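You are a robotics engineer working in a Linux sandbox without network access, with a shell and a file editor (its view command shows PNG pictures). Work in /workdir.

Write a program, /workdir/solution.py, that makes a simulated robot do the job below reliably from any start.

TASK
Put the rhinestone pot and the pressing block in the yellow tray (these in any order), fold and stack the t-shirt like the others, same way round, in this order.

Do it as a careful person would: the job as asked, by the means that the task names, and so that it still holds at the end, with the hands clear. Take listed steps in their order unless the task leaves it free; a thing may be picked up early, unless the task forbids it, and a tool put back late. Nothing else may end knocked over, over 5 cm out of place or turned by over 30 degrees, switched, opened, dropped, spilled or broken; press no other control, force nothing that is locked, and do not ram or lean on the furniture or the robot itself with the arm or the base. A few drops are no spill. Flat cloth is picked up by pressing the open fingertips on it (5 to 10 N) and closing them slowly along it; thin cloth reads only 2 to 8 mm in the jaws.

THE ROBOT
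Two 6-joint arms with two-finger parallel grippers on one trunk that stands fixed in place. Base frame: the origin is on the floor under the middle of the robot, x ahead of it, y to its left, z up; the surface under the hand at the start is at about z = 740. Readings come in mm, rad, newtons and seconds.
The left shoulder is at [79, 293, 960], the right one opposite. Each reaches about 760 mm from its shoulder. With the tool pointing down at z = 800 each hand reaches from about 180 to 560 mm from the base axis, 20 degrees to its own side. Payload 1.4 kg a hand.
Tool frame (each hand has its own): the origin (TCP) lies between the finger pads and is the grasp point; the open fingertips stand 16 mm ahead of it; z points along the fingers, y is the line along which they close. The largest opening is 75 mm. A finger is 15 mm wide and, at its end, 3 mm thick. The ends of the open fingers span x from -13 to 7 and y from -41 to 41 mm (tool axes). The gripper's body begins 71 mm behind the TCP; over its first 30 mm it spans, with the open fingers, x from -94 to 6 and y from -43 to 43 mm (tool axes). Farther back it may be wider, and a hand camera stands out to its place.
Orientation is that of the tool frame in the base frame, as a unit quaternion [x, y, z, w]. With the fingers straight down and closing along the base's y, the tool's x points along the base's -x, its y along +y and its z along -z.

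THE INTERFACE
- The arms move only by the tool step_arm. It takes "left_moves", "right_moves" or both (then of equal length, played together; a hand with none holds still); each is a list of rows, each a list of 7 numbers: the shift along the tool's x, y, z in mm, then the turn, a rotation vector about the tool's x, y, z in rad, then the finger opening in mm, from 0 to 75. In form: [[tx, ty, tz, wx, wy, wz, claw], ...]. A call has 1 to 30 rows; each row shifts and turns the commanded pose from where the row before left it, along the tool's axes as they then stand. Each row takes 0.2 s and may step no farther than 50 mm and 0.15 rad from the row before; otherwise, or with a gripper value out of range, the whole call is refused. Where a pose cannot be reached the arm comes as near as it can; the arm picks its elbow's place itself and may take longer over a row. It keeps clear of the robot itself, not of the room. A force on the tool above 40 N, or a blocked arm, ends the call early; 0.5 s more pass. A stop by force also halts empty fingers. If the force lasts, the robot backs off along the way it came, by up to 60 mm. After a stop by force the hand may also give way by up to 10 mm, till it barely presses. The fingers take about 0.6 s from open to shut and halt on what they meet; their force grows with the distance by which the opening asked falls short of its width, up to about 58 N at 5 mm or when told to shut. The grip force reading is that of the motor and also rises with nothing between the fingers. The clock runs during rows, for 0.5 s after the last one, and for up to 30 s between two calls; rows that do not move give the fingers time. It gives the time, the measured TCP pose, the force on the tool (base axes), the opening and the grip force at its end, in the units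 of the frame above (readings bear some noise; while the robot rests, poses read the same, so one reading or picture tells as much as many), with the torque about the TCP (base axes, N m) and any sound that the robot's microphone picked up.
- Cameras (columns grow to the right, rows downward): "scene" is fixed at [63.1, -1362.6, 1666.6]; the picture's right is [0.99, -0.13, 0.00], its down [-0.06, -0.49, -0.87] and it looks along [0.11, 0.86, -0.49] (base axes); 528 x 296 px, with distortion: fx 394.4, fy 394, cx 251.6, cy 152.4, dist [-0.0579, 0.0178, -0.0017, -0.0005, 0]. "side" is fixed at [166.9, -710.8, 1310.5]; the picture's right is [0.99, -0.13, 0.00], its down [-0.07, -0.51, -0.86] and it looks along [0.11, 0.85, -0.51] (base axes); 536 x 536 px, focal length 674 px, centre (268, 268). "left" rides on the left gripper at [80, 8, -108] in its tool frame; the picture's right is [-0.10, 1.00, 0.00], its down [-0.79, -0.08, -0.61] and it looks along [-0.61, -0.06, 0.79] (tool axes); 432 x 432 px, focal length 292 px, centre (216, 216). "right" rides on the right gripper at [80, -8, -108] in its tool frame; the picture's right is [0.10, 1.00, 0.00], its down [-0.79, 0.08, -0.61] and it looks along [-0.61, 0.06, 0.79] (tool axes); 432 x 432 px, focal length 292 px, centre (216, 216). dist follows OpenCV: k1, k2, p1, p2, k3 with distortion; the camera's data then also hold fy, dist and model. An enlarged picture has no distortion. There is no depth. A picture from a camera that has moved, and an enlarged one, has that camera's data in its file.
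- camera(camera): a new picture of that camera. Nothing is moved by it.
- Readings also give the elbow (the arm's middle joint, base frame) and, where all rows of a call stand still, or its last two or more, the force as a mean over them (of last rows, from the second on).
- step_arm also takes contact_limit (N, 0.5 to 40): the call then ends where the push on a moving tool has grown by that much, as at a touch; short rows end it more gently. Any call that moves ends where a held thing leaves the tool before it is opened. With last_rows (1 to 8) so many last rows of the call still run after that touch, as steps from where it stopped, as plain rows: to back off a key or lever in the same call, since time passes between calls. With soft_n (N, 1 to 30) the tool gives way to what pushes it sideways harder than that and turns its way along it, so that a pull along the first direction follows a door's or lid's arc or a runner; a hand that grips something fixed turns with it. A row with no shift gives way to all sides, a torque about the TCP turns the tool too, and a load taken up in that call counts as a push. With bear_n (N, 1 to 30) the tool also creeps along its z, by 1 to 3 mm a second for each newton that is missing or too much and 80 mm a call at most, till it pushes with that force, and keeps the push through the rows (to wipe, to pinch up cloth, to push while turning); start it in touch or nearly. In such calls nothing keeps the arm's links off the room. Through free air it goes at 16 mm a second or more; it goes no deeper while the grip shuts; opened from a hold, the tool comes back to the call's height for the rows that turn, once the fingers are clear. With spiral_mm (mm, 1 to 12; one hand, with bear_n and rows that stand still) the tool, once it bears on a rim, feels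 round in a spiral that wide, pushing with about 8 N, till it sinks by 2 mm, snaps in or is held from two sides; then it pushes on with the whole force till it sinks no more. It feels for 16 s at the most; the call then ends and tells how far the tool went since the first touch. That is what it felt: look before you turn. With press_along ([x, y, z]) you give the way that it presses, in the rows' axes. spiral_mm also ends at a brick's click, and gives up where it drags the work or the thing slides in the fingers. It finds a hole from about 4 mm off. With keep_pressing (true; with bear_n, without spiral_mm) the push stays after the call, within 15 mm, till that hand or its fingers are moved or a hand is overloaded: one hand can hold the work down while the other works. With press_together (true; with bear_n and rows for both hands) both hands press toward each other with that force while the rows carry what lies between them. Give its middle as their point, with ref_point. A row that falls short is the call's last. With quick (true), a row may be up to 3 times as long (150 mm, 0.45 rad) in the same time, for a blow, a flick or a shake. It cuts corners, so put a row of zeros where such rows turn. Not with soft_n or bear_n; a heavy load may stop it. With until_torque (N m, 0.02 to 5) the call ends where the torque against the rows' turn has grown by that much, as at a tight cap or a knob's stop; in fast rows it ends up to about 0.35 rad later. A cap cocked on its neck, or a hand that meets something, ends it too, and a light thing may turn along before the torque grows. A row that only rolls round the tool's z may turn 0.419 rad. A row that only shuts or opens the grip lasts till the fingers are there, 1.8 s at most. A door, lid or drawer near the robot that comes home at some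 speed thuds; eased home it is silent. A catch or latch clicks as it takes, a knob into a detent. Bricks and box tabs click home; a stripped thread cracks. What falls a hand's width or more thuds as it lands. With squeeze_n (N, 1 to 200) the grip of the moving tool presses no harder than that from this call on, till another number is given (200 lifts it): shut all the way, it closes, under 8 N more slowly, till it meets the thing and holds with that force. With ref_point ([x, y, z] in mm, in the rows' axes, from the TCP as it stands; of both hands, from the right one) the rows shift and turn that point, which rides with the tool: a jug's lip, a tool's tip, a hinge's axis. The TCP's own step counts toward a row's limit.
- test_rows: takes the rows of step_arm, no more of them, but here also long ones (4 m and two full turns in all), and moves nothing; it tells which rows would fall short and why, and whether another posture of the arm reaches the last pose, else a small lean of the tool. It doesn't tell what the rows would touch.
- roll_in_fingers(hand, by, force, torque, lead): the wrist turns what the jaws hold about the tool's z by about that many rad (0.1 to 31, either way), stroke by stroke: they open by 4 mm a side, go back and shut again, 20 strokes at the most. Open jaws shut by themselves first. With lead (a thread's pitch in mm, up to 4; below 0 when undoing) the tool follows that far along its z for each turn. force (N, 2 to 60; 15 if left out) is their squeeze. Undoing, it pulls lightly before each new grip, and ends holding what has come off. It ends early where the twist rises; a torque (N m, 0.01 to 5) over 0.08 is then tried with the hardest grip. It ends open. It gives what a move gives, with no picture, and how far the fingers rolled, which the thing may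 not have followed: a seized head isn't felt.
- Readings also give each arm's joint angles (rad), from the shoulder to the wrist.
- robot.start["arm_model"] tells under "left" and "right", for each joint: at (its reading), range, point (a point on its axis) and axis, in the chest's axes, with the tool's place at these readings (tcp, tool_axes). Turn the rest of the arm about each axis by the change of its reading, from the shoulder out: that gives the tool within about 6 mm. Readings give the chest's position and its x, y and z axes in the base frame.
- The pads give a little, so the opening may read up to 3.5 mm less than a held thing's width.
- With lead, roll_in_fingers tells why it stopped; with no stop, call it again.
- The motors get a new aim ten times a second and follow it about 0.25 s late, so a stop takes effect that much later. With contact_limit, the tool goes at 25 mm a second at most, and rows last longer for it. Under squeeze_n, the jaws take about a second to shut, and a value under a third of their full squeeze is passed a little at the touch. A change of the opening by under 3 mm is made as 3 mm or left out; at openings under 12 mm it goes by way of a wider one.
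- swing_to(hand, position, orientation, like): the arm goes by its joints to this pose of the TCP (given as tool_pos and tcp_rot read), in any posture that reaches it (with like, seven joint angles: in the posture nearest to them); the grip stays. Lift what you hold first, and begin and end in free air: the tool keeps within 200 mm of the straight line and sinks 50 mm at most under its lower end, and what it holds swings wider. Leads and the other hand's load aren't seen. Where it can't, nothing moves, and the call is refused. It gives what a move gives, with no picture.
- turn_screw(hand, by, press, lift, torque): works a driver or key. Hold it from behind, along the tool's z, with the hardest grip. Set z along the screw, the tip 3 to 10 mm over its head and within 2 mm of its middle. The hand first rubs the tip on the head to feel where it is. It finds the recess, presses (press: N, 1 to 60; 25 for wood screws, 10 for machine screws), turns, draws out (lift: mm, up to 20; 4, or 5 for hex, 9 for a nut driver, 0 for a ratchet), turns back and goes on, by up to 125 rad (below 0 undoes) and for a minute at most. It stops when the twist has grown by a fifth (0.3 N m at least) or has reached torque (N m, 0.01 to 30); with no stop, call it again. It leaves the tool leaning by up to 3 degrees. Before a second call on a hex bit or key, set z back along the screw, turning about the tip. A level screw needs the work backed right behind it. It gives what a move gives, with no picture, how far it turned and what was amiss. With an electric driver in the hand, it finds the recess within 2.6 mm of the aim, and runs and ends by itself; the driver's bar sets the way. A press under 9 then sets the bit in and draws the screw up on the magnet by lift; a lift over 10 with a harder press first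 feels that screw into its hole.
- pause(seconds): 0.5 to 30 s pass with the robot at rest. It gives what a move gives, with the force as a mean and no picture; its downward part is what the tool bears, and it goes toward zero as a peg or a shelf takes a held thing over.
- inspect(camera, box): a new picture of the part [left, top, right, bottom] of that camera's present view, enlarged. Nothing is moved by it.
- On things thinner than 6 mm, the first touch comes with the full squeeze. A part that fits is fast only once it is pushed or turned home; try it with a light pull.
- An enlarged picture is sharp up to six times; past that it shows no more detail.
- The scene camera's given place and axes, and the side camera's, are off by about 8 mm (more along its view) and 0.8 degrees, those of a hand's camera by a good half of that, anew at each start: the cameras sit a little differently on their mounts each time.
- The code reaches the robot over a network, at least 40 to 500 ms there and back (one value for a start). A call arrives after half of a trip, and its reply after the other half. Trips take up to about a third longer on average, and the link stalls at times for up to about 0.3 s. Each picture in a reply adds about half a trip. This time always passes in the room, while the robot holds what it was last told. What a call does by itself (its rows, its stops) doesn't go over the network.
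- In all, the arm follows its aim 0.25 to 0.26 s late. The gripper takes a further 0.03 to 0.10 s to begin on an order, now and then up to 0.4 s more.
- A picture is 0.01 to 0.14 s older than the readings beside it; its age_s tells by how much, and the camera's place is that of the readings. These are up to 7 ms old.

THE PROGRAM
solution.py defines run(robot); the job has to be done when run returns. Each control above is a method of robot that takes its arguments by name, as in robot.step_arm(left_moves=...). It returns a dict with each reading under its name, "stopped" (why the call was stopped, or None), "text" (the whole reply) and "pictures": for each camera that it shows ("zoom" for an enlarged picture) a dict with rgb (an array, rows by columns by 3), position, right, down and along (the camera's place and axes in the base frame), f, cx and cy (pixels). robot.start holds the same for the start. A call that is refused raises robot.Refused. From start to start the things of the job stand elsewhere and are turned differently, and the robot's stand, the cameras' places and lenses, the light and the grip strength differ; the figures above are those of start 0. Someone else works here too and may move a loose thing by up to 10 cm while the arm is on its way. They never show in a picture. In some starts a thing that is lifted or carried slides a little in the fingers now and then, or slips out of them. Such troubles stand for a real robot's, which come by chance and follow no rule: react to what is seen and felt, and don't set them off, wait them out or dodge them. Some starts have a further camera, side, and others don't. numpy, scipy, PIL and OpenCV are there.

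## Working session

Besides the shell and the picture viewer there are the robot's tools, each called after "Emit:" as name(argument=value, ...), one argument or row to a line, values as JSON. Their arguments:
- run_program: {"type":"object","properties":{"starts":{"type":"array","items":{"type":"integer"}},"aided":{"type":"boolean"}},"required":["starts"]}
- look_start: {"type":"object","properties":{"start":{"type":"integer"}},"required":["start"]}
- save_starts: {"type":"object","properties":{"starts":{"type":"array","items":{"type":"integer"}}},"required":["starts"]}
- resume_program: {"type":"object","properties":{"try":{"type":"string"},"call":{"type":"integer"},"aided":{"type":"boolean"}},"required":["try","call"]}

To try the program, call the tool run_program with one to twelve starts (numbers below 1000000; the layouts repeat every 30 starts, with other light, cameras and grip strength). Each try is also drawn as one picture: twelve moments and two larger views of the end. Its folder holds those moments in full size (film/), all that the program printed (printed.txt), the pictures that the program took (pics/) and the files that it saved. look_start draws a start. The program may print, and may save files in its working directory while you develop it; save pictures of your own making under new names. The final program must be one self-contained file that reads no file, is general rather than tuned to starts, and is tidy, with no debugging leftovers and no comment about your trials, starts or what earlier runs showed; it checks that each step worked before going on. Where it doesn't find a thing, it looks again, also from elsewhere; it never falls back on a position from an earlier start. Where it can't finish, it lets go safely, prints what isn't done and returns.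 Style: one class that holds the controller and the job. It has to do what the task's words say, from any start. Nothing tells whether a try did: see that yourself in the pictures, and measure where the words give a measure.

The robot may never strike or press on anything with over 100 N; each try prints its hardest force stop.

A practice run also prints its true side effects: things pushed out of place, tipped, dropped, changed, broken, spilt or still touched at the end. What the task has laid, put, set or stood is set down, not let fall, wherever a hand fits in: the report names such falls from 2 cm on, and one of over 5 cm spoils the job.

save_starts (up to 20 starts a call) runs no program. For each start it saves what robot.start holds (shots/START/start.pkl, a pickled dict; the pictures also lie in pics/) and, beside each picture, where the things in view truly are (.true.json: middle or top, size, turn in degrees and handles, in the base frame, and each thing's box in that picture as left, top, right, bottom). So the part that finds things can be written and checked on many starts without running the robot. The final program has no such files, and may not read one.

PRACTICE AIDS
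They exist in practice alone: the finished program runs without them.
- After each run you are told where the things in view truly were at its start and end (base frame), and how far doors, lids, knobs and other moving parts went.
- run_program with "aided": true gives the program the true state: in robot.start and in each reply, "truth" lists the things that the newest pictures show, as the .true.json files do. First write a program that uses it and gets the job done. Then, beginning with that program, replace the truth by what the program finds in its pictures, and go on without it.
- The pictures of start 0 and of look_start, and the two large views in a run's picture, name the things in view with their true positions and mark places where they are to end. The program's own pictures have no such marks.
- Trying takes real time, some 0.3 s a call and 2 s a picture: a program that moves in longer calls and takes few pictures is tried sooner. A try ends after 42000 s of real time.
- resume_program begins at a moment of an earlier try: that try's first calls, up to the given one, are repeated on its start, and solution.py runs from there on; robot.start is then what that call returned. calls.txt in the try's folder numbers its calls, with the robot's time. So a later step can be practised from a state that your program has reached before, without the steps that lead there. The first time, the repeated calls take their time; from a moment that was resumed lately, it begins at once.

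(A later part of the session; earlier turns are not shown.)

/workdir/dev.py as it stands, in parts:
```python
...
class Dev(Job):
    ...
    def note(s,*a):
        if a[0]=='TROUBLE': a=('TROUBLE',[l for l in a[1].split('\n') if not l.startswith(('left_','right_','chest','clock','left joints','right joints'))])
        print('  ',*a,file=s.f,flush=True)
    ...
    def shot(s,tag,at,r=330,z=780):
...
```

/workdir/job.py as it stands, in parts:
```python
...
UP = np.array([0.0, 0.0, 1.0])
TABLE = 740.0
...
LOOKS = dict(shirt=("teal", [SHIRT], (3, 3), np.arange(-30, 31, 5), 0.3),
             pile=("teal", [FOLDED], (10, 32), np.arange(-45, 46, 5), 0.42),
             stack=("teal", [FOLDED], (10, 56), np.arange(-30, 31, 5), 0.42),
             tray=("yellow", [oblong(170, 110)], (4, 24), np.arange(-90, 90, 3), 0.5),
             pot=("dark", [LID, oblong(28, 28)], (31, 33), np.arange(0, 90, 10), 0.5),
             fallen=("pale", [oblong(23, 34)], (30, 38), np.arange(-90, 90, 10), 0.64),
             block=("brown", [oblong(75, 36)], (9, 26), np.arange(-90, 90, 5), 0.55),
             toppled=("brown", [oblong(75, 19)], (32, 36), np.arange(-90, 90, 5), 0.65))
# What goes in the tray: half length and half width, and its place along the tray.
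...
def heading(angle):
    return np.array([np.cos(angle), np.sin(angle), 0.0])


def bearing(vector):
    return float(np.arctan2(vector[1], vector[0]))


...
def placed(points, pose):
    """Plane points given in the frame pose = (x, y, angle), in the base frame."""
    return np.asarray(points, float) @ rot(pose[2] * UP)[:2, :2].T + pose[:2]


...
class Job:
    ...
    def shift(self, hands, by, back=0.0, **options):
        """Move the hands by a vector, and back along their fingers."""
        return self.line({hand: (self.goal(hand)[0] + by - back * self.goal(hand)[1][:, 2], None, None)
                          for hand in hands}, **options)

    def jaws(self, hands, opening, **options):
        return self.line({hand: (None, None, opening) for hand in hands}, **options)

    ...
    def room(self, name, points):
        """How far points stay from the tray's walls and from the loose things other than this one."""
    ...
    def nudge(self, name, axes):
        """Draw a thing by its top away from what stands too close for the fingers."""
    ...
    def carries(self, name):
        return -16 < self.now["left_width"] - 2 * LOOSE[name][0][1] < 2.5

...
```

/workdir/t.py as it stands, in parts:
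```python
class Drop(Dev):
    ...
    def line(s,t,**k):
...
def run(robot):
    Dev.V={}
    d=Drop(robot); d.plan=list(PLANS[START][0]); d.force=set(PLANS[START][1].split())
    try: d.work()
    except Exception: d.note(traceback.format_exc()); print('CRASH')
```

```bash
cd /workdir && sed -n 620,900p job.py
```

```text
            pose, score = self.match(views, name, spot, radius)
            if score > 0.28 and (score < good + 0.1 or norm(pose[:2] - spot[:2]) > 70):
                views = self.peek(hand, pose, height=height)
                pose, score = self.match(views, name, pose, 110)
            if score > good:
                return pose, views
        raise RuntimeError(f"the {name} was not found")

    def find(self, *names):
        """Find the tray or a loose thing by the first of its looks that fits; returns that one's name."""
        spots = [self.seen.pop(name) for name in names if name in self.seen]
        spots += [placed(spot, self.shirt) for spot in ((180, 330), (100, 470), (100, 200), (330, 430), (320, 150))]
        for name in names:
            with suppress(RuntimeError):
                self.seen[name] = self.seek(name, "left", spots, 260, 1020)[0]
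                return name
        raise RuntimeError(f"the {names[0]} was not found")

    def find_pile(self, name, spots, radius):
        """The pose of the pile, or of the stack that it is with the t-shirt on it, and its outline."""
        pose, views = self.seek(name, "right", spots, radius, 1130)
        self.mosaic(views, pose, PILE_TOP + 10 + 20 * (name == "stack"), 200, name)  # dev
        edge = self.rim(views, *(TABLE + np.array(LOOKS[name][2]) - 2))
        return align(edge, FOLDED, pose), edge

    # ---- the tray

    def footprint(self, name):
        outline = placed(LID if name == "pot" else outline_points(oblong(*2 * LOOSE[name][0]))[0], self.seen[name])
        return np.c_[outline, np.full(len(outline), TABLE)]

    def in_tray(self, name):
        return (np.abs(local(self.footprint(name), self.seen["tray"])) < TRAY - 2).all()

    def room(self, name, points):
        """How far points stay from the tray's walls and from the loose things other than this one."""
        tray = self.seen["tray"]
        near = [(self.seen[other], LOOSE[other][0], TABLE + 37) for other in LOOSE if other in self.seen and other != name]
        for side in (1, -1):
            near += [(np.r_[placed([0, side * (TRAY[1] - 3)], tray), tray[2]], (TRAY[0], 3), TABLE + 24),
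                     (np.r_[placed([side * (TRAY[0] - 3), 0], tray), tray[2]], (3, TRAY[1]), TABLE + 24)]
        return min(block_gap(block, points)[0].min() for block in near)

    def slot(self, name, height):
        return np.r_[placed([LOOSE[name][1], 0], self.seen["tray"]), TABLE + height]

    def strain(self, place, axes):
        """By how many mm and degrees the left hand falls short of a pose."""
        q, fault = self.arrange({"left": (place, axes)}, self.home(["left"]), turning=200)
        return fault + np.degrees(norm(rotvec(self.fingertips("left", q["left"])[1].T @ axes)))

    def plan_grip(self, name, opening):
        """Tool axes to take the thing with and to set it down with, and the room that the closing fingers have."""
        thing, tray = self.seen[name], self.seen["tray"]
        place = np.r_[thing[:2], TABLE + 8]
        fingers = np.array([(x, side * y, z) for y in np.linspace(LOOSE[name][0][1], opening / 2 + 4, 5) for side in (1, -1)
                            for x, z in ((10, 0), (-10, 0), (-27, -18), (-44, -36))])
        takes = rad(np.arange(-120, 121, 30)) if name == "pot" else thing[2] + rad([0, 180])
        puts = tray[2] + rad([0, 25, -25, 180] if name == "pot" else [0, 180])
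        options = []
        for tilt in rad([10, 20, 0, 30, -10, -20]):
            cost, put = min((self.strain(self.slot(name, 12), tool(yaw, tilt)) + 0.1 * k, yaw) for k, yaw in enumerate(puts))
            for yaw in takes:
                axes = tool(yaw, tilt)
                room = self.room(name, place + fingers @ axes.T)
                options.append((cost + self.strain(place, axes) + max(0, 14 - room) + abs(tilt - 0.2) + abs(wrap(yaw - put)) / 3,
                                axes, tool(put, tilt), room))
        self.note("grip cost, room", [round(float(v), 1) for v in min(options, key=lambda option: option[0])[::3]])  # dev
        return min(options, key=lambda option: option[0])[1:]

    def nudge(self, name, axes):
        """Draw a thing by its top away from what stands too close for the fingers."""
        thing, footprint = self.seen[name], self.footprint(name)
        handy = heading(bearing(placed([140, 330], self.shirt) - thing[:2]))
        way = max((heading(angle) for angle in rad(np.arange(0, 360, 15))),
                  key=lambda way: sum(self.room(name, footprint + by * way) for by in (10, 20, 30)) + 8 * way @ handy)
        top = np.r_[thing[:2], TABLE + LOOKS[name][2][1]] - 4 * way
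        self.note("NUDGE", name, thing[:2].round(), way.round(2))  # dev
        self.line({"left": (top + 25 * UP, axes, 8.0)}, step=20, rest=2)
        self.line({"left": (top, None, None)}, rows=5, rest=1, push=(0, 4))
        self.shot("nudge", top, 150)  # dev
        self.line({"left": (top + 34 * way, None, None)}, step=5, rest=1, push=(4, 4))
        self.shot("nudged", top, 150)  # dev
        self.shift(["left"], 80 * UP, step=15)

    def carries(self, name):
        return -16 < self.now["left_width"] - 2 * LOOSE[name][0][1] < 2.5

    def settle(self, place, **options):
        """Bring the left fingertips to a place, and make up for what they stay off it."""
        done = self.line({"left": (place, None, None)}, step=12, rest=2, **options)
        off = place - self.pose("left")[0]
        return done and (norm(off) < 4 or self.shift(["left"], np.clip(off, -8, 8) * 0.7, rest=2))

    def let_go(self, opening):
        self.jaws(["left"], opening, rest=1)
        self.shift(["left"], 45 * UP, step=15)
        self.shift(["left"], 60 * UP)

    def move_to_tray(self, name):
        """One attempt; whatever goes wrong, the hand ends open above the table."""
        opening = 2 * LOOSE[name][0][1] + 28
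        for _ in range(4):
            before = self.seen[name]
            take, put, room = self.plan_grip(name, opening)
            self.travel({"left": (np.r_[before[:2], TABLE + 100], take, 75.0)})
            pose, score = self.match([self.look("left")], name, before, 130)
            if score < 0.45:
                return
            self.seen[name] = pose
            if norm(pose[:2] - before[:2]) < 20 and (name == "pot" or abs(wrap(pose[2] - before[2], np.pi)) < 0.2):
                break
        else:
            return
        if room < 4:
            return self.nudge(name, take)
        if name != "pot":
            take = rot(wrap(pose[2] - before[2], np.pi) * UP) @ take
        place = np.r_[pose[:2], TABLE + 9]
        self.line({"left": (place + 45 * UP, take, opening)}, step=20, rest=2)
        pose, score = self.match([self.look("left")], name, pose, 130)
        if score > 0.35 and norm(pose[:2] - place[:2]) > 14:
            return self.shift(["left"], 60 * UP)
        if not self.settle(place) or self.pose("left")[0][2] > place[2] + 9:
            return self.let_go(opening)
        self.jaws(["left"], 0.0, rest=2, squeeze_n=16)
        self.shot("take", place, 150)  # dev
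        height = self.pose("left")[0][2] - TABLE
        if not self.carries(name) or not self.shift(["left"], 44 * UP, step=15, rest=1):
            return self.let_go(opening)
        tray = self.seen["tray"]
        for _ in range(3):
            if not self.line({"left": (self.slot(name, height + 44), put, None)}, step=36, rest=2) or not self.carries(name):
                return self.let_go(opening)
            view = [self.look("left")]
            pose, score = self.match(view, "tray", tray, 140)
            if score < max(0.25, self.match(view, "tray", self.seen["tray"], 12)[1] + 0.15):
                break
            self.seen["tray"] = pose
            put = rot(wrap(pose[2] - tray[2], np.pi) * UP) @ put
            tray = pose
        self.settle(self.slot(name, height + 30))
        self.line({"left": (self.slot(name, height + 2), None, None)}, step=8, rest=2)
        if self.pose("left")[0][2] > TABLE + height + 16:
            self.shift(["left"], 45 * UP, step=15)
            self.line({"left": (place + 44 * UP, take, None)}, step=20)
            self.settle(place)
        self.seen[name] = np.r_[self.pose("left")[0][:2], tray[2]]
        self.shot("put", self.slot(name, 0), 150)  # dev
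        self.let_go(opening - 10)

    def fill_tray(self):
        for _ in range(12):
            self.find("tray")
            pot, block = self.find("pot", "fallen"), self.find("block", "toppled")
            if self.in_tray(pot) and self.in_tray(block):
                return
            leaves_room = self.in_tray(pot) and local(self.seen[pot], self.seen["tray"])[0] > 32
            self.move_to_tray(block if leaves_room else pot)
        raise RuntimeError("they would not go in")

    def tray_edge(self):
        return placed(oblong(*2 * TRAY), self.seen["tray"])[:, 1].min()

    # ---- the shirt

    def holds(self, hand):
        return self.now[hand + "_width"] > 0.9

    def pinch(self, grips, opening, force=5.0):
        """Pinch cloth by its edge, deeper where too little is caught. grips gives each hand's (place for
        the inner finger, outward direction, tool axes); returns where the inner fingers came down."""
        caught, hands = {}, list(grips)
        middle = np.mean([grip[0] for grip in grips.values()], 0)
        for deeper in (0, 12, 24):
            spots = {hand: grips[hand][0] + grips[hand][1] * (opening / 2 - deeper)
                     + np.clip(middle - grips[hand][0], -50, 50) * deeper / 100 for hand in hands}
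            wishes = {hand: (np.r_[spots[hand], TABLE + 3], grips[hand][2]) for hand in hands}
            q = self.arrange(wishes, self.arrange(wishes, self.home(hands), 0.1, 400)[0], level=300)[0]
            axes = {hand: self.fingertips(hand, q[hand])[1] for hand in hands}

            def at(height):
                return {hand: (np.r_[spots[hand], TABLE + height + 10 * abs(axes[hand][2, 0])], axes[hand], opening)
                        for hand in hands}

            if deeper:
                self.line(at(35), step=15)
            else:
                self.travel(at(65), rest=0)
            push = force + deeper / 8
            self.line(at(12), step=20, rest=1)
            self.line(at(2), rows=3, rest=2, push=(0, push))
            caught.update({hand: self.pose(hand)[0][:2] - grips[hand][1] * opening / 2 for hand in hands})
            for _ in range(3):
                if self.jaws(hands, 0.0, rows=3, push=(push, push), squeeze_n=200):
                    break
            self.shift(hands, 14 * UP, rows=2, rest=1)
            hands = [hand for hand in hands if not self.holds(hand) or deeper < 24 and self.now[hand + "_width"] < 1.35]
            if not hands:
                return caught
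            self.note("MISSED", hands)  # dev
            self.jaws(hands, opening)
            self.shift(hands, 25 * UP)
        raise RuntimeError("the cloth could not be pinched")

    def scan(self):
        """Views of the shirt from hem to collar."""
        views = self.peek("left", placed([130, 0], self.shirt)) + self.peek("right", placed([350, 0], self.shirt))
        self.mosaic(views, placed([220, 0], self.shirt))  # dev
        return views

    def turn_over(self, side, spots, drag=0.0):
        """Pinch the shirt's edge at spots (along, across) and lay it over the crease, drawing the
        shirt toward that side by drag on the way."""
        out = heading(self.shirt[2] + side * np.pi / 2)
        places = {hand: placed([u, side * v], self.shirt) for hand, (u, v) in spots.items()}
        self.park(*HANDS)
        caught = self.pinch({hand: (place, out[:2], tool(self.shirt[2], rad(np.interp(place[0], [520, 630], [0, 25]))))
                             for hand, place in places.items()}, 40.0)
        hands = sorted(spots, key=lambda hand: spots[hand][0])
        start = {hand: self.goal(hand)[1] for hand in hands}
        held = {hand: local(caught[hand], self.shirt) * [1, side] for hand in hands}
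        self.note("held", {h: p.round() for h, p in held.items()})  # dev
        self.shirt[:2] += np.mean([self.pose(hand)[0][:2] - caught[hand] for hand in hands], 0)

        def point(hand, across, height):
            return np.r_[placed([held[hand][0] + 5, side * across], self.shirt), TABLE + 4 + height]

        def arc(hand, angle):
            line = np.interp(held[hand][0], [0, 430], CREASE[side] + [0, 0.09 * max(0, drag)])
            radius = held[hand][1] - line
            return point(hand, line + radius * np.cos(angle), (0.75 * radius + 13) * np.sin(angle) + 9 * angle / np.pi)

        first = rad(30)
        if drag > 20:
            self.line({hand: (point(hand, 0.64 * v, 0.6 * v), start[hand], None) for hand, (_, v) in held.items()})
            self.shirt[:2] += drag * out[:2]
            self.line({hand: (point(hand, 0.784 * v, 0.6 * v), start[hand], None) for hand, (_, v) in held.items()},
                      step=20, rest=1)
            first = rad(80)
        self.line({hand: (arc(hand, first), start[hand], None) for hand in hands}, rows=2)
        end = {hand: rot(heading(self.shirt[2]) * side * rad(30 * (SIDE[hand] != side))) @ start[hand] for hand in hands}
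        self.follow({hand: [(arc(hand, first + (np.pi - first) * t), blend(start[hand], end[hand], min(1, 1.3 * t)), 0.0, 0.0)
                            for t in np.r_[np.linspace(0.1, 1, 10), 1]] for hand in hands})
        self.jaws(hands, 30.0)
        self.line({hand: (self.goal(hand)[0] + 9 * UP - 12 * out, start[hand], None) for hand in hands}, step=10)
        self.shift(hands, -28 * out, step=10)
        self.shift(hands, 45 * UP, back=45, step=25)
        self.park(*hands)

    def fold_side(self, side, drag=0.0):
        """Fold one side in, and again what still sticks out; returns the cloth's outline."""
        own, nearest = HANDS[side < 0], max(35, 262 - self.shirt[0])
        self.turn_over(side, {own: (325, 222), OTHER[own]: (nearest, 135)}, drag)
        for tries_left in range(3, -1, -1):
            edge = self.rim(self.scan(), TABLE + 4, TABLE + 9)
            if side > 0:
                self.shirt = align(edge, SHIRT, self.shirt, 70)
            points = local(edge, self.shirt) * [1, side]
            points = points[(np.abs(points - [220, 0]) < [240, 275]).all(1)]
            spots = {}
            for hand, part in ((own, points[:, 0] > 235), (OTHER[own], points[:, 0] < 120)):
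                if part.sum() > 30 and np.percentile(points[part, 1], 95) > CREASE[side].max() + 42:
                    u, v = points[part][points[part, 1] >= np.percentile(points[part, 1], 90)].mean(0)
                    spots[hand] = np.clip(u, nearest, 340), v - 28
            if not spots:
                self.note("left" if side > 0 else "right", (side * border(edge, self.shirt, 1, side, side * CREASE[side].mean(), (0, 430))).round(), self.shirt.round(2).tolist())  # dev
                return edge
            self.note("REFOLD", spots)  # dev
            beyond = max(placed([u, side * (v + 52)], self.shirt)[1] for u, v in spots.values()) - self.tray_edge()
            if tries_left and beyond > 0:
                self.draw([260, -105], [0, -beyond - 30], TABLE + 2)
            elif tries_left:
                self.turn_over(side, spots)
        raise RuntimeError("a side of the t-shirt would not stay folded")

    def rub(self, way, yaws, z):
        """Press the right hand's open fingers on cloth at height z, and take it along a way over the table."""
        self.park("left")
        self.travel({"right": (np.r_[way[0], z + 77], tool(yaws[0]), 75.0)}, rest=0)
        self.line({"right": (np.r_[way[0], z + 17], None, None)}, step=20, rest=1)
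```

```bash
cd /workdir && sed -n 900,1141p job.py; cat mk.sh; cat t.py; cat dev.py
```

```text
        self.line({"right": (np.r_[way[0], z + 17], None, None)}, step=20, rest=1)
        self.line({"right": (np.r_[way[0], z], None, None)}, rows=4, rest=1, push=(0, 4))
        self.follow({"right": [(np.r_[p, z], tool(yaw), 75.0, 4.0) for p, yaw in zip(way, yaws)]})
        self.shift(["right"], 70 * UP, step=15)

    def draw(self, spot, by, z=TABLE + 6):
        """Draw the shirt over the table by a spot on it; the spot and the way are in the shirt's frame."""
        self.rub([placed(spot + np.multiply(by, t), self.shirt) for t in np.linspace(0, 1, 8)], [self.shirt[2]] * 8, z)
        self.shirt[:2] = placed(np.multiply(by, 0.87), self.shirt)

    def fold_sides(self):
        """Fold both sides in and leave the hem where both hands get at it; returns half its width."""
        self.shirt = align(self.rim(self.scan(), TABLE + 3, TABLE + 3), SHIRT, self.shirt)
        middle = min(-12, self.tray_edge() - 125)
        self.fold_side(1, middle - self.shirt[1])
        if self.shirt[1] < middle - 45:
            self.draw([220, 35], [0, middle - self.shirt[1]])
            self.shirt = align(self.rim(self.scan(), TABLE + 4, TABLE + 9), SHIRT, self.shirt, 70)
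        edge = self.fold_side(-1)
        for _ in range(3):
            self.shirt, length, sides = fit_folded(edge, self.shirt, 440)
            self.note("strip", self.shirt.round(2), round(length), sides.round().tolist())  # dev
            if length < 380 or np.abs(sides).max() > 125:
                raise RuntimeError("the t-shirt's sides are not folded straight")
            if self.shirt[0] > 236:
                return np.abs(sides[:, 0]).mean()
            self.draw([335, 0], [262 - self.shirt[0], 0])
            edge = self.rim(self.scan(), TABLE + 4, TABLE + 9)
        raise RuntimeError("the t-shirt's hem is too near to be pinched")

    def carry(self, pose, along, half, z, lean=(30, 30), pitch=0.0, **options):
        """Move both hands, half a span to each side of a point of the line pose."""
        nod = rot(-heading(pose[2] + np.pi / 2) * rad(pitch))
        done = self.line({hand: (np.r_[placed([along, side * half], pose), z], nod @ tool(pose[2] - side * np.pi / 2, rad(tilt)), None)
                          for (hand, side), tilt in zip(SIDE.items(), lean)}, **options)
        if not (done and all(self.holds(hand) for hand in HANDS)):
            raise RuntimeError("the cloth slipped out of the fingers")

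    def pinch_edge(self, pose, half, bite, opening, force):
        """Pinch both corners of the edge whose middle is at pose, with the cloth ahead of it;
        returns how far along and across that pose each hand has taken it."""
        self.park(*HANDS)
        facing = wrap(pose[2], np.pi)
        sign = round(np.cos(pose[2] - facing))
        caught = self.pinch({hand: (placed([bite, sign * side * half], pose), -heading(pose[2])[:2],
                                    tool(facing - side * np.pi / 2, rad(30))) for hand, side in SIDE.items()},
                            opening, force)
        return np.array([(local(caught[hand], pose)[0], local(self.pose(hand)[0], pose)[1]) for hand in HANDS]).T

    def unroll(self, way):
        """Let go of an edge, and stroke out the roll that the pinch has left in it."""
        self.jaws(HANDS, 30.0)
        self.shift(HANDS, 4 * UP + 30 * way, step=10)
        self.shift(HANDS, 15 * UP + 25 * way, back=45, step=20)
        self.shift(HANDS, 50 * UP)
        self.park(*HANDS)

    def halve(self, half):
        """Lay the hem over the collar, with the shirt drawn nearer on the way."""
        bite, half = np.abs(self.pinch_edge(self.shirt, max(54, half - 28), 33, 41.0, 5.0)).mean(1) + [0, 3]
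        self.carry(self.shirt, bite + 10, half, TABLE + 74)
        self.shirt[:2] += heading(self.shirt[2])[:2] * (145 - self.shirt[0])
        self.carry(self.shirt, bite + 80, half, TABLE + 174, step=20, rest=1)
        line = np.r_[placed([0, 5], self.shirt), self.shirt[2]]
        self.carry(line, 250, half, TABLE + 169)
        self.carry(line, 350, half, TABLE + 109)
        self.carry(line, 443 - bite, half, TABLE + 26, step=25, rest=1)
        self.unroll(heading(self.shirt[2]))
        return np.r_[placed([225, 0], self.shirt), self.shirt[2]]

    def find_packet(self, pose):
        """The halved shirt whose fold's middle is about at pose: that pose, and half the fold's width."""
        for hand in ("right", "left"):
            views = self.peek(hand, placed([110, 0], pose))
            self.mosaic(views, placed([110, 0], pose), TABLE + 10, 200, 'pack')  # dev
            with suppress(RuntimeError):
                edge = self.rim(views, TABLE + 4, TABLE + 14)
                packet, length, sides = fit_folded(edge, pose, 220)
                self.note("packet", packet[:2].round(), np.degrees(packet[2]).round(), round(length), sides.round().tolist())  # dev
                if abs(length - 225) < 45:
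                    return packet, np.abs(sides[:, 0]).mean()
        raise RuntimeError("the t-shirt is not folded in half")

    def spin(self, packet, angle):
        """Turn the packet on the table under the open fingers, and leave it next to the tray."""
        start = placed([105, 0], packet)
        turn = wrap(angle - packet[2] + np.pi / 2) - np.pi / 2
        turn = turn - 2 * np.pi * (turn > np.pi / 2)
        turn += np.sign(turn) * rad(12)
        end = np.array([435.0, min(35, self.tray_edge() - 118)])
        wide = np.array([440.0, min(0, self.tray_edge() - 155)]) if abs(turn) > 1 else end
        shares = np.linspace(0, 1, 30)
        way = np.array([np.interp(shares, [0, 0.2, 0.8, 1], axis) for axis in np.array([start, wide, wide, end]).T]).T
        self.rub(way, rad(32) + turn * (shares - 0.5), TABLE + 8)
        return np.r_[end - 105 * heading(angle)[:2], angle]

    def shove(self, pile, goal):
        """Slide the pile to a pose on its left or right: far with open fingers, or a little with shut ones."""
        turn = goal[2] - pile[2]
        along, across = local(goal, pile + [0, 0, turn / 2])
        side, count = np.sign(across), int(abs(across) / 8) + 1
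        poses = [pile]
        for _ in range(count):
            step = placed([along / count, across / count], poses[-1] + [0, 0, turn / count / 2])
            poses.append(np.r_[step, poses[-1][2] + turn / count])
        opening, limit = (75.0, 45) if abs(across) > 130 else (2.0, 78)
        offset = np.clip((82 ** 2 * turn - side * 95 * along) / across, -limit, limit)

        def at(pose, gap, height):
            place = placed([offset, -side * (103 + gap)], pose)
            return np.r_[place, TABLE + height], tool(min(pose[2] - side * np.pi / 2, self.yaw_limit(place)), rad(-2)), opening

        self.note("shove", pile[:2].round(), np.degrees(pile[2]).round(), goal[:2].round(), np.degrees(goal[2]).round(), round(offset))  # dev
        self.park("left")
        self.travel({"right": at(pile, 32, 130)}, rest=0)
        self.line({"right": at(pile, 32, 7)}, step=20, rest=1, level=300)
        self.line({"right": at(pile, 0, 7)}, step=10, level=300)
        self.follow({"right": [(*at(pose, 0, 7), 0.0) for pose in [*poses[1:], poses[-1], poses[-1]]]}, level=300)
        self.shot("pushed", goal, 220)  # dev
        reached = min(poses, key=lambda pose: norm(at(pose, 0, 7)[0] - self.goal("right")[0]))
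        self.line({"right": at(reached, 32, 14)}, step=12, level=300)
        self.line({"right": at(reached, 38, 140)}, level=300)
        return reached

    def yaw_limit(self, place):
        """How far to the left the right hand can turn over a place."""
        return bearing(place - self.model["right"]["points"][0, :2]) + self.model["right"]["limits"][5, 1] - 0.05

    def fetch_pile(self, pile, y):
        """Slide the pile to that y, ending nearly square to the robot and within both hands' reach."""
        for _ in range(5):
            way = y - pile[1]
            if way < 25:
                return pile
            angle = pile[2] + np.clip(0.15 - pile[2], -way / 650, way / 650)
            x = np.clip(410, *(pile[0] - way * np.tan((pile[2] + angle) / 2 + rad([12, -12]))))
            pile = self.find_pile("pile", [self.shove(pile, np.array([x, y, angle])), pile], 110)[0]
        raise RuntimeError("the pile would not slide")

    def pinch_fold(self, packet):
        """Pinch both corners of the packet's fold, and both anew and deeper where one has not all its layers."""
        for deeper in (0, 8, 15):
            packet, half = self.find_packet(packet)
            bites, sides = self.pinch_edge(packet, half - 24 - deeper / 2, 44 + deeper, 60.0 + deeper, 5.6 + deeper / 12)
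            if self.V.get("thin") and not deeper: self.now["left_width"] = 2.0  # dev
            if min(self.now[hand + "_width"] for hand in HANDS) > 3.1 or deeper == 15:
                return packet, bites, sides
            self.note("THIN")  # dev
            self.unroll(-heading(packet[2]))

    def stack(self, packet, pile):
        """Hang the packet from its fold and lay it on the pile from the far edge on, collar up."""
        packet, bites, sides = self.pinch_fold(packet)
        self.shot("grip", packet, 260)  # dev
        half = np.abs(sides).mean() + 4
        skew = rad(3) + (bites[1] - bites[0]) / (2 * half)
        self.note("bites", bites.round(), sides.round(), "skew", np.degrees(skew).round(1))  # dev
        here = np.r_[placed([bites.mean() / 2, sides.mean()], packet), packet[2] + np.pi]
        line = np.r_[placed([0, 86 * skew - sides.mean()], pile), pile[2] + skew]
        for along, height in ((-30, 58), (-90, 148), (-110, 260)):
            self.carry(here, along, half, PILE_TOP + height)
        self.shot("hang", placed([-110, 0], here), 200, 930)  # dev
        for along, across, height, lean, pitch in LAYING:
            self.carry(np.r_[placed([0, across], line), line[2]], along, half, PILE_TOP + height, lean, pitch, step=20, rest=1)
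            self.shot("lay", pile, 230, 860)  # dev
        self.unroll(-heading(line[2]))

    def return_pile(self, name, pile, home):
        """Slide the pile back to where it stood; returns its pose and its outline."""
        spots = [pile, home]
        for tries_left in range(4, -1, -1):
            seen, edge = self.find_pile(name, spots, 130)
            if tries_left < 4 or name == "pile" or norm(seen[:2] - pile[:2]) > 45:
                pile = seen
            self.note("pile at", pile[:2].round(), np.degrees(pile[2]).round(), "home", home[:2].round(), np.degrees(home[2]).round())  # dev
            way = local(pile, home)[1]
            if way < 22 or not tries_left:
                break
            goal = home
            if way > 150:
                angle = min(home[2], self.yaw_limit(placed([0, 160], home)) - np.pi / 2)
                if home[2] - angle > rad(6):
                    goal = np.r_[placed([0, 50 + 90 * (home[2] - angle)], np.r_[home[:2], (home[2] + angle) / 2]), angle]
            spots = [self.shove(pile, goal), pile]
        if norm(pile[:2] - home[:2]) > 48 or abs(pile[2] - home[2]) > rad(28):
            raise RuntimeError("the pile is not back in its place")
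        return pile, edge

    def fold_and_stack(self):
        spots = [placed(spot, self.shirt) for spot in ((200, -390), (200, -550), (380, -450))]
        self.mark("stowed", spots=spots)  # dev
        half = self.fold_sides()
        self.mark("strip", spots=spots, half=half)  # dev
        packet = self.find_packet(self.halve(half))[0]
        self.mark("halved", packet=packet, spots=spots)  # dev
        home = self.find_pile("pile", spots, 170)[0]
        for _ in range(3):
            packet = self.find_packet(self.spin(packet, np.pi))[0]
            if abs(wrap(packet[2] - np.pi)) < rad(18):
                break
        else:
            raise RuntimeError("the t-shirt would not turn round")
        name, pile = "pile", home
        try:
            pile = self.fetch_pile(home, placed([110, 0], packet)[1] - 240)
            self.mark("ready", packet=packet, pile=pile, place=home)  # dev
            self.stack(packet, pile)
            name = "stack"
        finally:
            self.release()
            pile, edge = self.return_pile(name, pile, home)
        beyond = (np.abs(local(edge, pile)) - [115, 95]).max(1)
        self.note("beyond", np.percentile(beyond[beyond < 100], [50, 90, 97]).round())  # dev
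        if np.percentile(beyond[beyond < 100], 97) > 25:
            raise RuntimeError("the t-shirt hangs over the edge of the pile")

    # ---- the job

    def release(self):
        """Lower whatever is still held, let it go and move the hands out of the way."""
        shut = [hand for hand in HANDS if self.width[hand] < 1]
        if shut:
            drop = max(0.0, min(self.pose(hand)[0][2] for hand in shut) - PILE_TOP - 25)
            self.shift(shut, -drop * UP, step=20)
            self.jaws(shut, 60.0)
        self.park(*sorted(HANDS, key=lambda hand: self.goal(hand)[0][0]))

    def work(self):
        steps = [(self.survey, "finding the t-shirt"), (self.fill_tray, "putting the pot and the block in the tray"),
                 (self.fold_and_stack, "folding and stacking the t-shirt")]
        try:
            while steps:
                steps[0][0]()
                steps.pop(0)
        except (RuntimeError, self.robot.Refused) as trouble:
            print(f"Not done: {'; '.join(text for _, text in steps)} ({trouble}).")
        with suppress(RuntimeError, self.robot.Refused):
            self.release()


def run(robot):
    Job(robot).work()
grep -v '# dev$' job.py > solution.py
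class Drop(Dev):
    """practice: lets the thing go on its way, at a given distance outside the tray's edge"""
    plan=[]
    def line(s,t,**k):
        if inspect.stack(0)[1].function=='move_to_tray' and k==dict(step=36,rest=2) and s.width['left']<1 and s.plan:
            name='pot' if s.now['left_width']>38 else 'block'
            if s.plan[0][0]==name:
                _,gap=s.plan.pop(0); a,A=s.goal('left'); b,B,_=t['left']
                for f in np.linspace(0,1,101):
                    p=a+(b-a)*f
                    if (np.abs(local(p,s.seen['tray']))-TRAY).max()<gap: break
                super().line({'left':(p,blend(A,B,f),None)},step=20,rest=1)
                s.note('TEST drop',name,gap,p.round()); s.jaws(['left'],62.,rest=2); s.shot('drop',p,150); return False
        return super().line(t,**k)
    def find(s,*n):
        try: return super().find(*n)
        finally: s.note('TRUE',[(t['name'],t['centre'],t.get('yaw'),t.get('size')) for t in s.truth if 'centre' in t and n[0] in t['name']])
    force=set()
    def plan_grip(s,name,opening):
        a,b,room=super().plan_grip(name,opening)
        if name in s.force: s.force.discard(name); room=0
        return a,b,room
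    def fold_and_stack(s): s.shot('end',s.seen['tray'],150)
PLANS={209:([("pot",22),("block",24)],''),155:([("block",0)],'pot'),186:([("pot",-4),("block",22)],''),152:([("pot",-36),("block",-10)],''),
 153:([("pot",23),("block",20)],'pot block'),154:([("block",8)],'block'),156:([("pot",24),("block",22)],'pot block'),157:([("pot",-30),("block",28)],'')}
def run(robot):
    Dev.V={}
    d=Drop(robot); d.plan=list(PLANS[START][0]); d.force=set(PLANS[START][1].split())
    try: d.work()
    except Exception: d.note(traceback.format_exc()); print('CRASH')


import time,pickle,os,re,inspect,traceback
START=int(re.search(r'start(\d+)',os.getcwd()).group(1)) if 'start' in os.getcwd() else 0
def ypr(R):
    z=R[:,2]; return np.degrees([np.arctan2(-R[0,1],R[1,1]),np.arctan2(z[0],-z[2]),np.arctan2(z[1],-z[2])]).round().astype(int)
class Dev(Job):
    shots=True
    def setup(s,robot):
        s.t0=time.time(); s.f=open('log.txt','w'); s.n=0; s.truth=robot.start.get('truth',[]); s.robot=robot; s.count=0
    def __init__(s,robot):
        s.setup(robot); s.cams=robot.start['pictures']; super().__init__(robot)
    def note(s,*a):
        if a[0]=='TROUBLE': a=('TROUBLE',[l for l in a[1].split('\n') if not l.startswith(('left_','right_','chest','clock','left joints','right joints'))])
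        print('  ',*a,file=s.f,flush=True)
    def caller(s):
        return ([f.function for f in inspect.stack(0)[2:9] if f.function not in('follow','line','travel','send','run','<module>','shift','jaws','scan','<dictcomp>')]+[''])[0]
    def arrange(s,w,*a,**k):
        q,f=super().arrange(w,*a,**k)
        c=inspect.stack(0)[1].function
        if c=='follow' and f>5 or c=='travel' and f>10: s.note('FAULT',c,round(f),[x[0].round() for x in w.values()])
        return q,f
    def send(s,tracks,**k):
        goal={h:s.fingertips(h,t[-1][0]) for h,t in tracks.items()}
        ok=super().send(tracks,**k)
        for h in tracks:
            p,R=s.pose(h); F=np.array(s.now.get(h+'_mean force',s.now[h+'_ft_force']))
            print(f"[{time.time()-s.t0:.0f}s c{s.now['clock']}] {s.caller()} {h[0]} p{p.round(0)} err{(p-goal[h][0]).round(0)} ypr{ypr(R)} F{F.round(1)} w{s.now[h+'_width']} g{s.now[h+'_finger_force']}".replace('. ',' ').replace('.]',']'),file=s.f,flush=True)
        return ok
    def look(s,hand):
        r=s.robot.camera(camera=hand); s.truth=r.get('truth',s.truth); s.n+=1
        v=s.view(hand,r['pictures'][hand])
        pickle.dump(dict(v,rgb=r['pictures'][hand]['rgb'],truth=s.truth,hidden=s.hidden.get(hand)),open(f'v{s.n:02d}_{hand}.pkl','wb'))
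        return v
    dropped=False
    def line(s,t,**k):
        if s.V.get('slip') and not s.dropped and k=={'rows':2} and inspect.stack(0)[1].function=='turn_over':
            s.dropped=True; s.note('TEST: letting the sleeve go'); s.jaws(['left'],40.,rest=2); s.shift(['left'],20*UP); s.jaws(['left'],0.,rest=2)
        return super().line(t,**k)
    def mark(s,tag,**k):
        s.note('MARK',tag,'clock',s.now['clock'])
        pickle.dump(dict({n:v for n,v in s.__dict__.items() if n in ('model','error','hidden','shirt','seen','blocks','joints','aim','drag','width','cams','corner')},**k),open(f'{tag}.pkl','wb'))
    def logtruth(s):
        for t in s.truth:
            if t['name']=='teal t-shirt': s.note('TRUTH',t['centre'],'neck',t.get('neck'),'top',t['top_z'],'open',t['lies_open'])
        P=[(t['centre'][:2],t['yaw']+90) for t in s.truth if t['name'].startswith('folded')]
        if P: s.note('TRUTH pile',P)
    def where(s,T):
        S=[t for t in T if t['name']=='teal t-shirt']; P=sorted([t for t in T+s.truth if t['name'].startswith('folded')],key=lambda t:-t['centre'][2])
        if S and P:
            pose=np.r_[P[0]['centre'][:2],rad(P[0]['yaw']+90)]; f=lambda p:'%d,%d,%d'%(*local(p,pose),p[2]-782)
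            s.note('WHERE hands',*[f(s.pose(h)[0]) for h in HANDS],'neck',f(S[0]['neck']),'hem',*map(f,S[0]['own_corners'][:2]),'slv',*map(f,S[0]['own_corners'][2:]))
    def shot(s,tag,at,r=330,z=780):
        if not s.shots: return
        c='side' if 'side' in s.cams else 'scene'; pic=s.cams[c]
        q=(np.r_[at[:2],z]-pic['position'])@np.array([pic['right'],pic['down'],pic['along']]).T
        u=np.array([pic['cx'],pic['cy']])+pic['f']*q[:2]/q[2]; k=pic['f']*r/q[2]; H,W=pic['rgb'].shape[:2]
        try: rep=s.robot.inspect(camera=c,box=[int(max(0,u[0]-k)),int(max(0,u[1]-k)),int(min(W,u[0]+k)),int(min(H,u[1]+k))])
        except Exception as e: return
        if tag in('hang','lay'): s.where(rep.get('truth',[]))
        s.n+=1; cv2.imwrite(f's{s.n:02d}_{tag}.png',rep['pictures']['zoom']['rgb'][...,::-1])
    def mosaic(s,views,spot,z=748,r=280,tag='scan'):
        if not views: return
        X,Y=np.meshgrid(spot[0]+np.arange(r,-r,-1.),spot[1]+np.arange(r,-r,-1.),indexing='ij'); tot=0;cnt=1e-9
        for v in views:
            px=np.nan_to_num(project(v,np.stack([X,Y,X*0+z],-1)),nan=-9).astype(np.float32)
            w=cv2.distanceTransform(np.pad(~s.hidden[v['hand']],1).astype(np.uint8),cv2.DIST_L2,3)[1:-1,1:-1]**4
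            w=cv2.remap(w,px,None,cv2.INTER_LINEAR)[...,None]; tot=tot+w*cv2.remap(v['rgb'],px,None,cv2.INTER_CUBIC); cnt=cnt+w
        im=(tot/cnt).clip(0,255).astype(np.uint8)
        for k in range(-250,251,50):
            for j in range(-250,251,50): cv2.circle(im,(r+k,r+j),1,(255,0,0),-1)
        s.n+=1; s.count+=1; cv2.imwrite(f"t{s.n:02d}_{tag}.png",im[...,::-1]); s.logtruth()
def resumed(robot,folder,tag):
    d=Dev.__new__(Dev); d.setup(robot)
    d.__dict__.update(pickle.load(open(f'/workdir/runs/{folder}/{tag}.pkl','rb')))
    d.now=robot.pause(seconds=0.5)
    for h in HANDS: d.width[h]=min(75.,d.now[h+'_width']); d.anchor(h)
    return d
def pop():
    import fcntl
    with open('/workdir/queue.txt','r+') as f:
        fcntl.flock(f,fcntl.LOCK_EX); L=f.read().strip().split('\n'); f.seek(0); f.truncate(); f.write('\n'.join(L[1:])+'\n')
    return eval('dict('+L[0]+')')
```

```bash
cd /workdir && for n in pot fallen block toppled tray; do echo $n; cat runs/02[0-9]_start*/log.txt runs/03[0-9]_start*/log.txt 2>/dev/null | grep "match $n " | awk '{print $NF}' | python3 -c "
import sys,numpy as np
v=np.array([float(x) for x in sys.stdin]); h,e=np.histogram(v,np.arange(0,1.05,0.05)); print(len(v),dict(zip(e.round(2).tolist(),h.tolist())))"; done; cat g5.sh; grep -E "match|TRUE|TEST|NUDGE|grip cost" runs/035_start186/log.txt | cut -c1-200 | head -70
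```

```text
pot
1132 {0.0: 0, 0.05: 0, 0.1: 0, 0.15: 4, 0.2: 7, 0.25: 33, 0.3: 72, 0.35: 41, 0.4: 29, 0.45: 50, 0.5: 131, 0.55: 175, 0.6: 166, 0.65: 243, 0.7: 136, 0.75: 44, 0.8: 1, 0.85: 0, 0.9: 0, 0.95: 0}
fallen
82 {0.0: 8, 0.05: 0, 0.1: 0, 0.15: 0, 0.2: 0, 0.25: 0, 0.3: 0, 0.35: 0, 0.4: 1, 0.45: 3, 0.5: 41, 0.55: 4, 0.6: 3, 0.65: 11, 0.7: 1, 0.75: 2, 0.8: 2, 0.85: 5, 0.9: 1, 0.95: 0}
block
766 {0.0: 3, 0.05: 0, 0.1: 0, 0.15: 0, 0.2: 2, 0.25: 13, 0.3: 4, 0.35: 7, 0.4: 3, 0.45: 4, 0.5: 3, 0.55: 2, 0.6: 2, 0.65: 2, 0.7: 5, 0.75: 5, 0.8: 232, 0.85: 372, 0.9: 107, 0.95: 0}
toppled
13 {0.0: 2, 0.05: 0, 0.1: 0, 0.15: 0, 0.2: 0, 0.25: 4, 0.3: 3, 0.35: 0, 0.4: 0, 0.45: 0, 0.5: 1, 0.55: 1, 0.6: 0, 0.65: 0, 0.7: 0, 0.75: 0, 0.8: 2, 0.85: 0, 0.9: 0, 0.95: 0}
tray
903 {0.0: 0, 0.05: 0, 0.1: 0, 0.15: 0, 0.2: 0, 0.25: 0, 0.3: 0, 0.35: 18, 0.4: 130, 0.45: 229, 0.5: 28, 0.55: 9, 0.6: 0, 0.65: 1, 0.7: 9, 0.75: 70, 0.8: 63, 0.85: 146, 0.9: 181, 0.95: 19}
sed -n "/$2/,\$p" $1/log.txt | grep -E 'TEST|TRUE|NUDGE|grip cost|match (pot|block|fallen|toppled)|TROUBLE|nudge l|move_to_tray l.* g[1-9]' | grep -v 'yellow tray' | sed "s/, \[[0-9.]*, [0-9.]*, [0-9.]*\])\]//; s/\.0\b//g; s/match //; s/   */ /g; s/\[('//; s/rhinestone //; s/pressing //; s/^\[.*\] \(move_to_tray\|nudge\) l/\1/; s/ypr.*F/F/" | cut -c1-90 | tr '\n' ';' | cut -c1-$3; echo
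   match shirt [310. -60.] -5.0 0.78
   match tray [584. 276.] 0.0 0.95
   match tray [582. 276.] 0.0 0.89
   TRUE [('yellow tray', [587.0, 268.0, 752.0], -90.0, [110.0, 170.0, 24.0])]
   match pot [500. 424.] 30.0 0.65
   match pot [500. 424.] 30.0 0.7
   TRUE [('rhinestone pot', [507.0, 419.0, 756.0], -152.0, [42.0, 42.0, 33.0])]
   match block [420. 202.] -85.0 0.82
   match block [422. 198.] -85.0 0.86
   TRUE [('pressing block', [425.0, 195.0, 753.0], -82.0, [75.0, 36.0, 26.0])]
   grip cost, room [0.2, 54.0]
   match pot [500. 424.] 30.0 0.67
   match pot [500. 424.] 30.0 0.6
   TEST drop pot -4 [584. 327. 792.]
   match tray [584. 276.] 0.0 0.84
   TRUE [('yellow tray', [587.0, 268.0, 752.0], -90.0, [110.0, 170.0, 24.0])]
   match pot [560. 304.] 80.0 0.38
   match pot [566. 302.] 0.0 0.38
   match pot [408. 224.] 10.0 0.33
   match pot [408. 222.] 10.0 0.31
   match pot [406. 232.] 40.0 0.33
   match pot [408. 226.] 70.0 0.31
   match pot [406. 220.] 10.0 0.28
   match pot [564. 302.] 80.0 0.37
   match pot [566. 300.] 80.0 0.41
   match pot [566. 274.] 40.0 0.33
   match pot [568. 300.] 80.0 0.37
   match fallen [576. 298.] 60.0 0.85
   match fallen [578. 298.] 60.0 0.85
   TRUE [('rhinestone pot', [581.0, 283.0, 765.0], 149.0, [42.0, 42.0, 33.0])]
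   match block [420. 200.] -85.0 0.84
   TRUE [('pressing block', [425.0, 195.0, 753.0], -82.0, [75.0, 36.0, 26.0])]
   grip cost, room [14.2, 0.5]
   match fallen [580. 302.] 80.0 0.48
   grip cost, room [6.9, 7.9]
   match fallen [584. 298.] 50.0 0.53
   grip cost, room [16.2, -1.7]
   match fallen [582. 302.] 70.0 0.68
   grip cost, room [12.9, 1.9]
   match fallen [584. 300.] 60.0 0.48
   NUDGE fallen [584. 300.] [-0.5  -0.87  0.  ]
   match tray [582. 276.] 0.0 0.85
   TRUE [('yellow tray', [587.0, 268.0, 752.0], -90.0, [110.0, 170.0, 24.0])]
   match pot [552. 280.] 20.0 0.34
   match pot [554. 276.] 0.0 0.4
   match pot [410. 224.] 10.0 0.34
   match pot [408. 222.] 10.0 0.31
   match pot [406. 230.] 40.0 0.33
   match pot [408. 224.] 10.0 0.32
   match pot [406. 220.] 40.0 0.27
   match pot [554. 280.] 80.0 0.45
   match pot [554. 278.] 0.0 0.4
   match pot [550. 266.] 0.0 0.27
   match fallen [564. 276.] 70.0 0.89
   TRUE [('rhinestone pot', [570.0, 263.0, 764.0], 155.0, [42.0, 42.0, 33.0])]
   match block [422. 200.] -85.0 0.83
   TRUE [('pressing block', [425.0, 195.0, 753.0], -82.0, [75.0, 36.0, 26.0])]
   grip cost, room [0.6, 20.6]
   match fallen [570. 278.] 60.0 0.65
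   match fallen [580. 196.] -90.0 0.53
   match tray [584. 278.] 0.0 0.83
   TRUE [('yellow tray', [587.0, 268.0, 752.0], -90.0, [110.0, 170.0, 24.0])]
   match pot [410. 224.] 10.0 0.33
   match pot [408. 222.] 40.0 0.32
   match pot [410. 226.] 10.0 0.34
   match pot [408. 222.] 10.0 0.32
   match pot [406. 232.] 40.0 0.35
   match pot [408. 226.] 70.0 0.32
   match pot [406. 220.] 40.0 0.28
   match pot [554. 280.] 70.0 0.44
```

```bash
cd /workdir && for f in runs/02[0-9]_start*/log.txt runs/03[0-9]_start*/log.txt; do grep -E "match (block|toppled)|TRUE.*block|TEST drop block" $f | awk -v f=$f '{a[NR]=$0} END{for(i=1;i<=NR;i++){n=split(a[i],w," "); if(a[i]~/match block/ && w[n]>0.45 && w[n]<0.8){ t=""; for(j=i+1;j<=NR;j++) if(a[j]~/TRUE/){t=a[j];break}; print substr(f,6,13), a[i], "|", a[i+1], "|", t}}}' ; done | sed 's/  */ /g; s/pressing block//g' | cut -c1-210
```

```text
022_start75/l match block [360. 148.] 15.0 0.77 | match block [360. 144.] 15.0 0.86 | 
023_start68/l match block [296. 140.] -70.0 0.79 | match block [294. 138.] -70.0 0.83 | 
023_start69/l match block [294. 254.] 85.0 0.52 | match block [294. 252.] 85.0 0.85 | 
024_start111/ match block [256. 162.] 70.0 0.74 | match block [258. 158.] 70.0 0.87 | 
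024_start112/ match block [254. 192.] 10.0 0.64 | match block [256. 192.] 10.0 0.89 | 
025_start111/ match block [256. 162.] 70.0 0.74 | match block [258. 158.] 70.0 0.87 | 
025_start112/ match block [254. 192.] 5.0 0.64 | match block [254. 192.] 5.0 0.89 | 
026_start129/ match block [290. 256.] 80.0 0.53 | match block [292. 254.] 85.0 0.87 | 
027_start159/ match block [292. 256.] 80.0 0.54 | match block [290. 252.] 85.0 0.84 | 
028_start165/ match block [362. 148.] 15.0 0.71 | match block [362. 142.] 15.0 0.84 | 
034_start152/ match block [476. 182.] -15.0 0.75 | match block [474. 184.] -15.0 0.74 | TRUE [('', [544.0, 221.0, 757.0], 180.0, [75.0, 36.0, 26.0])]
034_start152/ match block [474. 184.] -15.0 0.74 | match block [536. 220.] 0.0 0.84 | TRUE [('', [544.0, 221.0, 757.0], 180.0, [75.0, 36.0, 26.0])]
034_start209/ match block [480. 168.] -60.0 0.48 | match block [476. 168.] -60.0 0.36 | TRUE [('', [462.0, 162.0, 758.0], -56.0, [75.0, 36.0, 26.0])]
034_start209/ match block [470. 160.] -60.0 0.46 | match block [ 488. -160.] -25.0 0.28 | TRUE [('', [462.0, 162.0, 758.0], -56.0, [75.0, 36.0, 26.0])]
035_start152/ match block [546. 194.] -10.0 0.6 | match block [536. 198.] -10.0 0.81 | TRUE [('', [541.0, 197.0, 768.0], 171.0, [75.0, 36.0, 26.0])]
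035_start155/ match block [434. 176.] 5.0 0.76 | match block [498. 222.] 0.0 0.85 | TRUE [('', [496.0, 219.0, 757.0], 180.0, [75.0, 36.0, 26.0])]
035_start156/ match block [442. 228.] -85.0 0.79 | match block [554. 280.] 0.0 0.87 | TRUE [('', [558.0, 275.0, 757.0], 3.0, [75.0, 36.0, 26.0])]
035_start186/ match block [446. 218.] -85.0 0.72 | TRUE [('', [447.0, 213.0, 758.0], -85.0, [75.0, 36.0, 26.0])] | TRUE [('', [447.0, 213.0, 758.0], -85.0, [75.0, 36.0, 26.0])]
035_start186/ match block [444. 218.] -85.0 0.69 | TRUE [('', [447.0, 213.0, 758.0], -85.0, [75.0, 36.0, 26.0])] | TRUE [('', [447.0, 213.0, 758.0], -85.0, [75.0, 36.0, 26.0])]
035_start186/ match block [438. 218.] -85.0 0.69 | TRUE [('', [447.0, 213.0, 758.0], -85.0, [75.0, 36.0, 26.0])] | TRUE [('', [447.0, 213.0, 758.0], -85.0, [75.0, 36.0, 26.0])]
035_start209/ match block [242. 274.] -5.0 0.59 | TRUE [('', [467.0, 170.0, 758.0], -67.0, [75.0, 36.0, 26.0])] | TRUE [('', [467.0, 170.0, 758.0], -67.0, [75.0, 36.0, 26.0])]
035_start209/ match block [270. 304.] -90.0 0.47 | match block [218. 392.] 0.0 0.3 | 
```

```bash
cd /workdir && cp job.py old/job_035.py && python - <<'E'
s=open('job.py').read()
s=s.replace('''np.arange(-90, 90, 5), 0.55),
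             toppled''','''np.arange(-90, 90, 5), 0.73),
             toppled''')
old=s[s.index('    def nudge(self'):s.index('    def carries(self')]
new='''    def nudge_block(self, axes):
        """Draw the block by its top away from what stands too close for the fingers."""
        block, footprint = self.seen["block"], self.footprint("block")
        handy = heading(bearing(placed([140, 330], self.shirt) - block[:2]))
        way = max((heading(angle) for angle in rad(np.arange(0, 360, 15))),
                  key=lambda way: sum(self.room("block", footprint + by * way) for by in (10, 20, 30)) + 8 * way @ handy)
        top = np.r_[block[:2], TABLE + LOOKS["block"][2][1]] - 4 * way
        self.note("NUDGE", block[:2].round(), way.round(2))  # dev
        self.jaws(["left"], 13.0, rest=4, squeeze_n=200)
        self.line({"left": (top + 25 * UP, axes, None)}, step=20, rest=2)
        self.line({"left": (top, None, None)}, rows=5, rest=1, push=(0, 3))
        self.shot("nudge", top, 150)  # dev
        self.line({"left": (top + 34 * way, None, None)}, step=5, rest=1, push=(3, 3))
        self.shot("nudged", top, 150)  # dev
        self.shift(["left"], 80 * UP, step=15)

'''
s=s.replace(old,new)
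s=s.replace('''        if room < 4:
            return self.nudge(name, take)''','''        if name == "block" and room < 4:
            return self.nudge_block(take)''')
open('job.py','w').write(s)
t=open('t.py').read()
t=t[:t.index('PLANS=')]+'''PLANS={209:([("pot",22),("block",24)],''),155:([("block",20)],'block'),186:([("pot",-4),("block",22)],''),152:([("block",21)],''),
 153:([("pot",23),("block",20)],''),154:([("block",8)],'block'),156:([("pot",24),("block",22)],'block'),157:([("pot",10),("block",19)],'')}
'''+t[t.index('def run(robot)'):]
open('t.py','w').write(t)
E
cat job.py dev.py t.py > solution.py && python -c "import ast;ast.parse(open('solution.py').read())"
```

```text
(no output)
```

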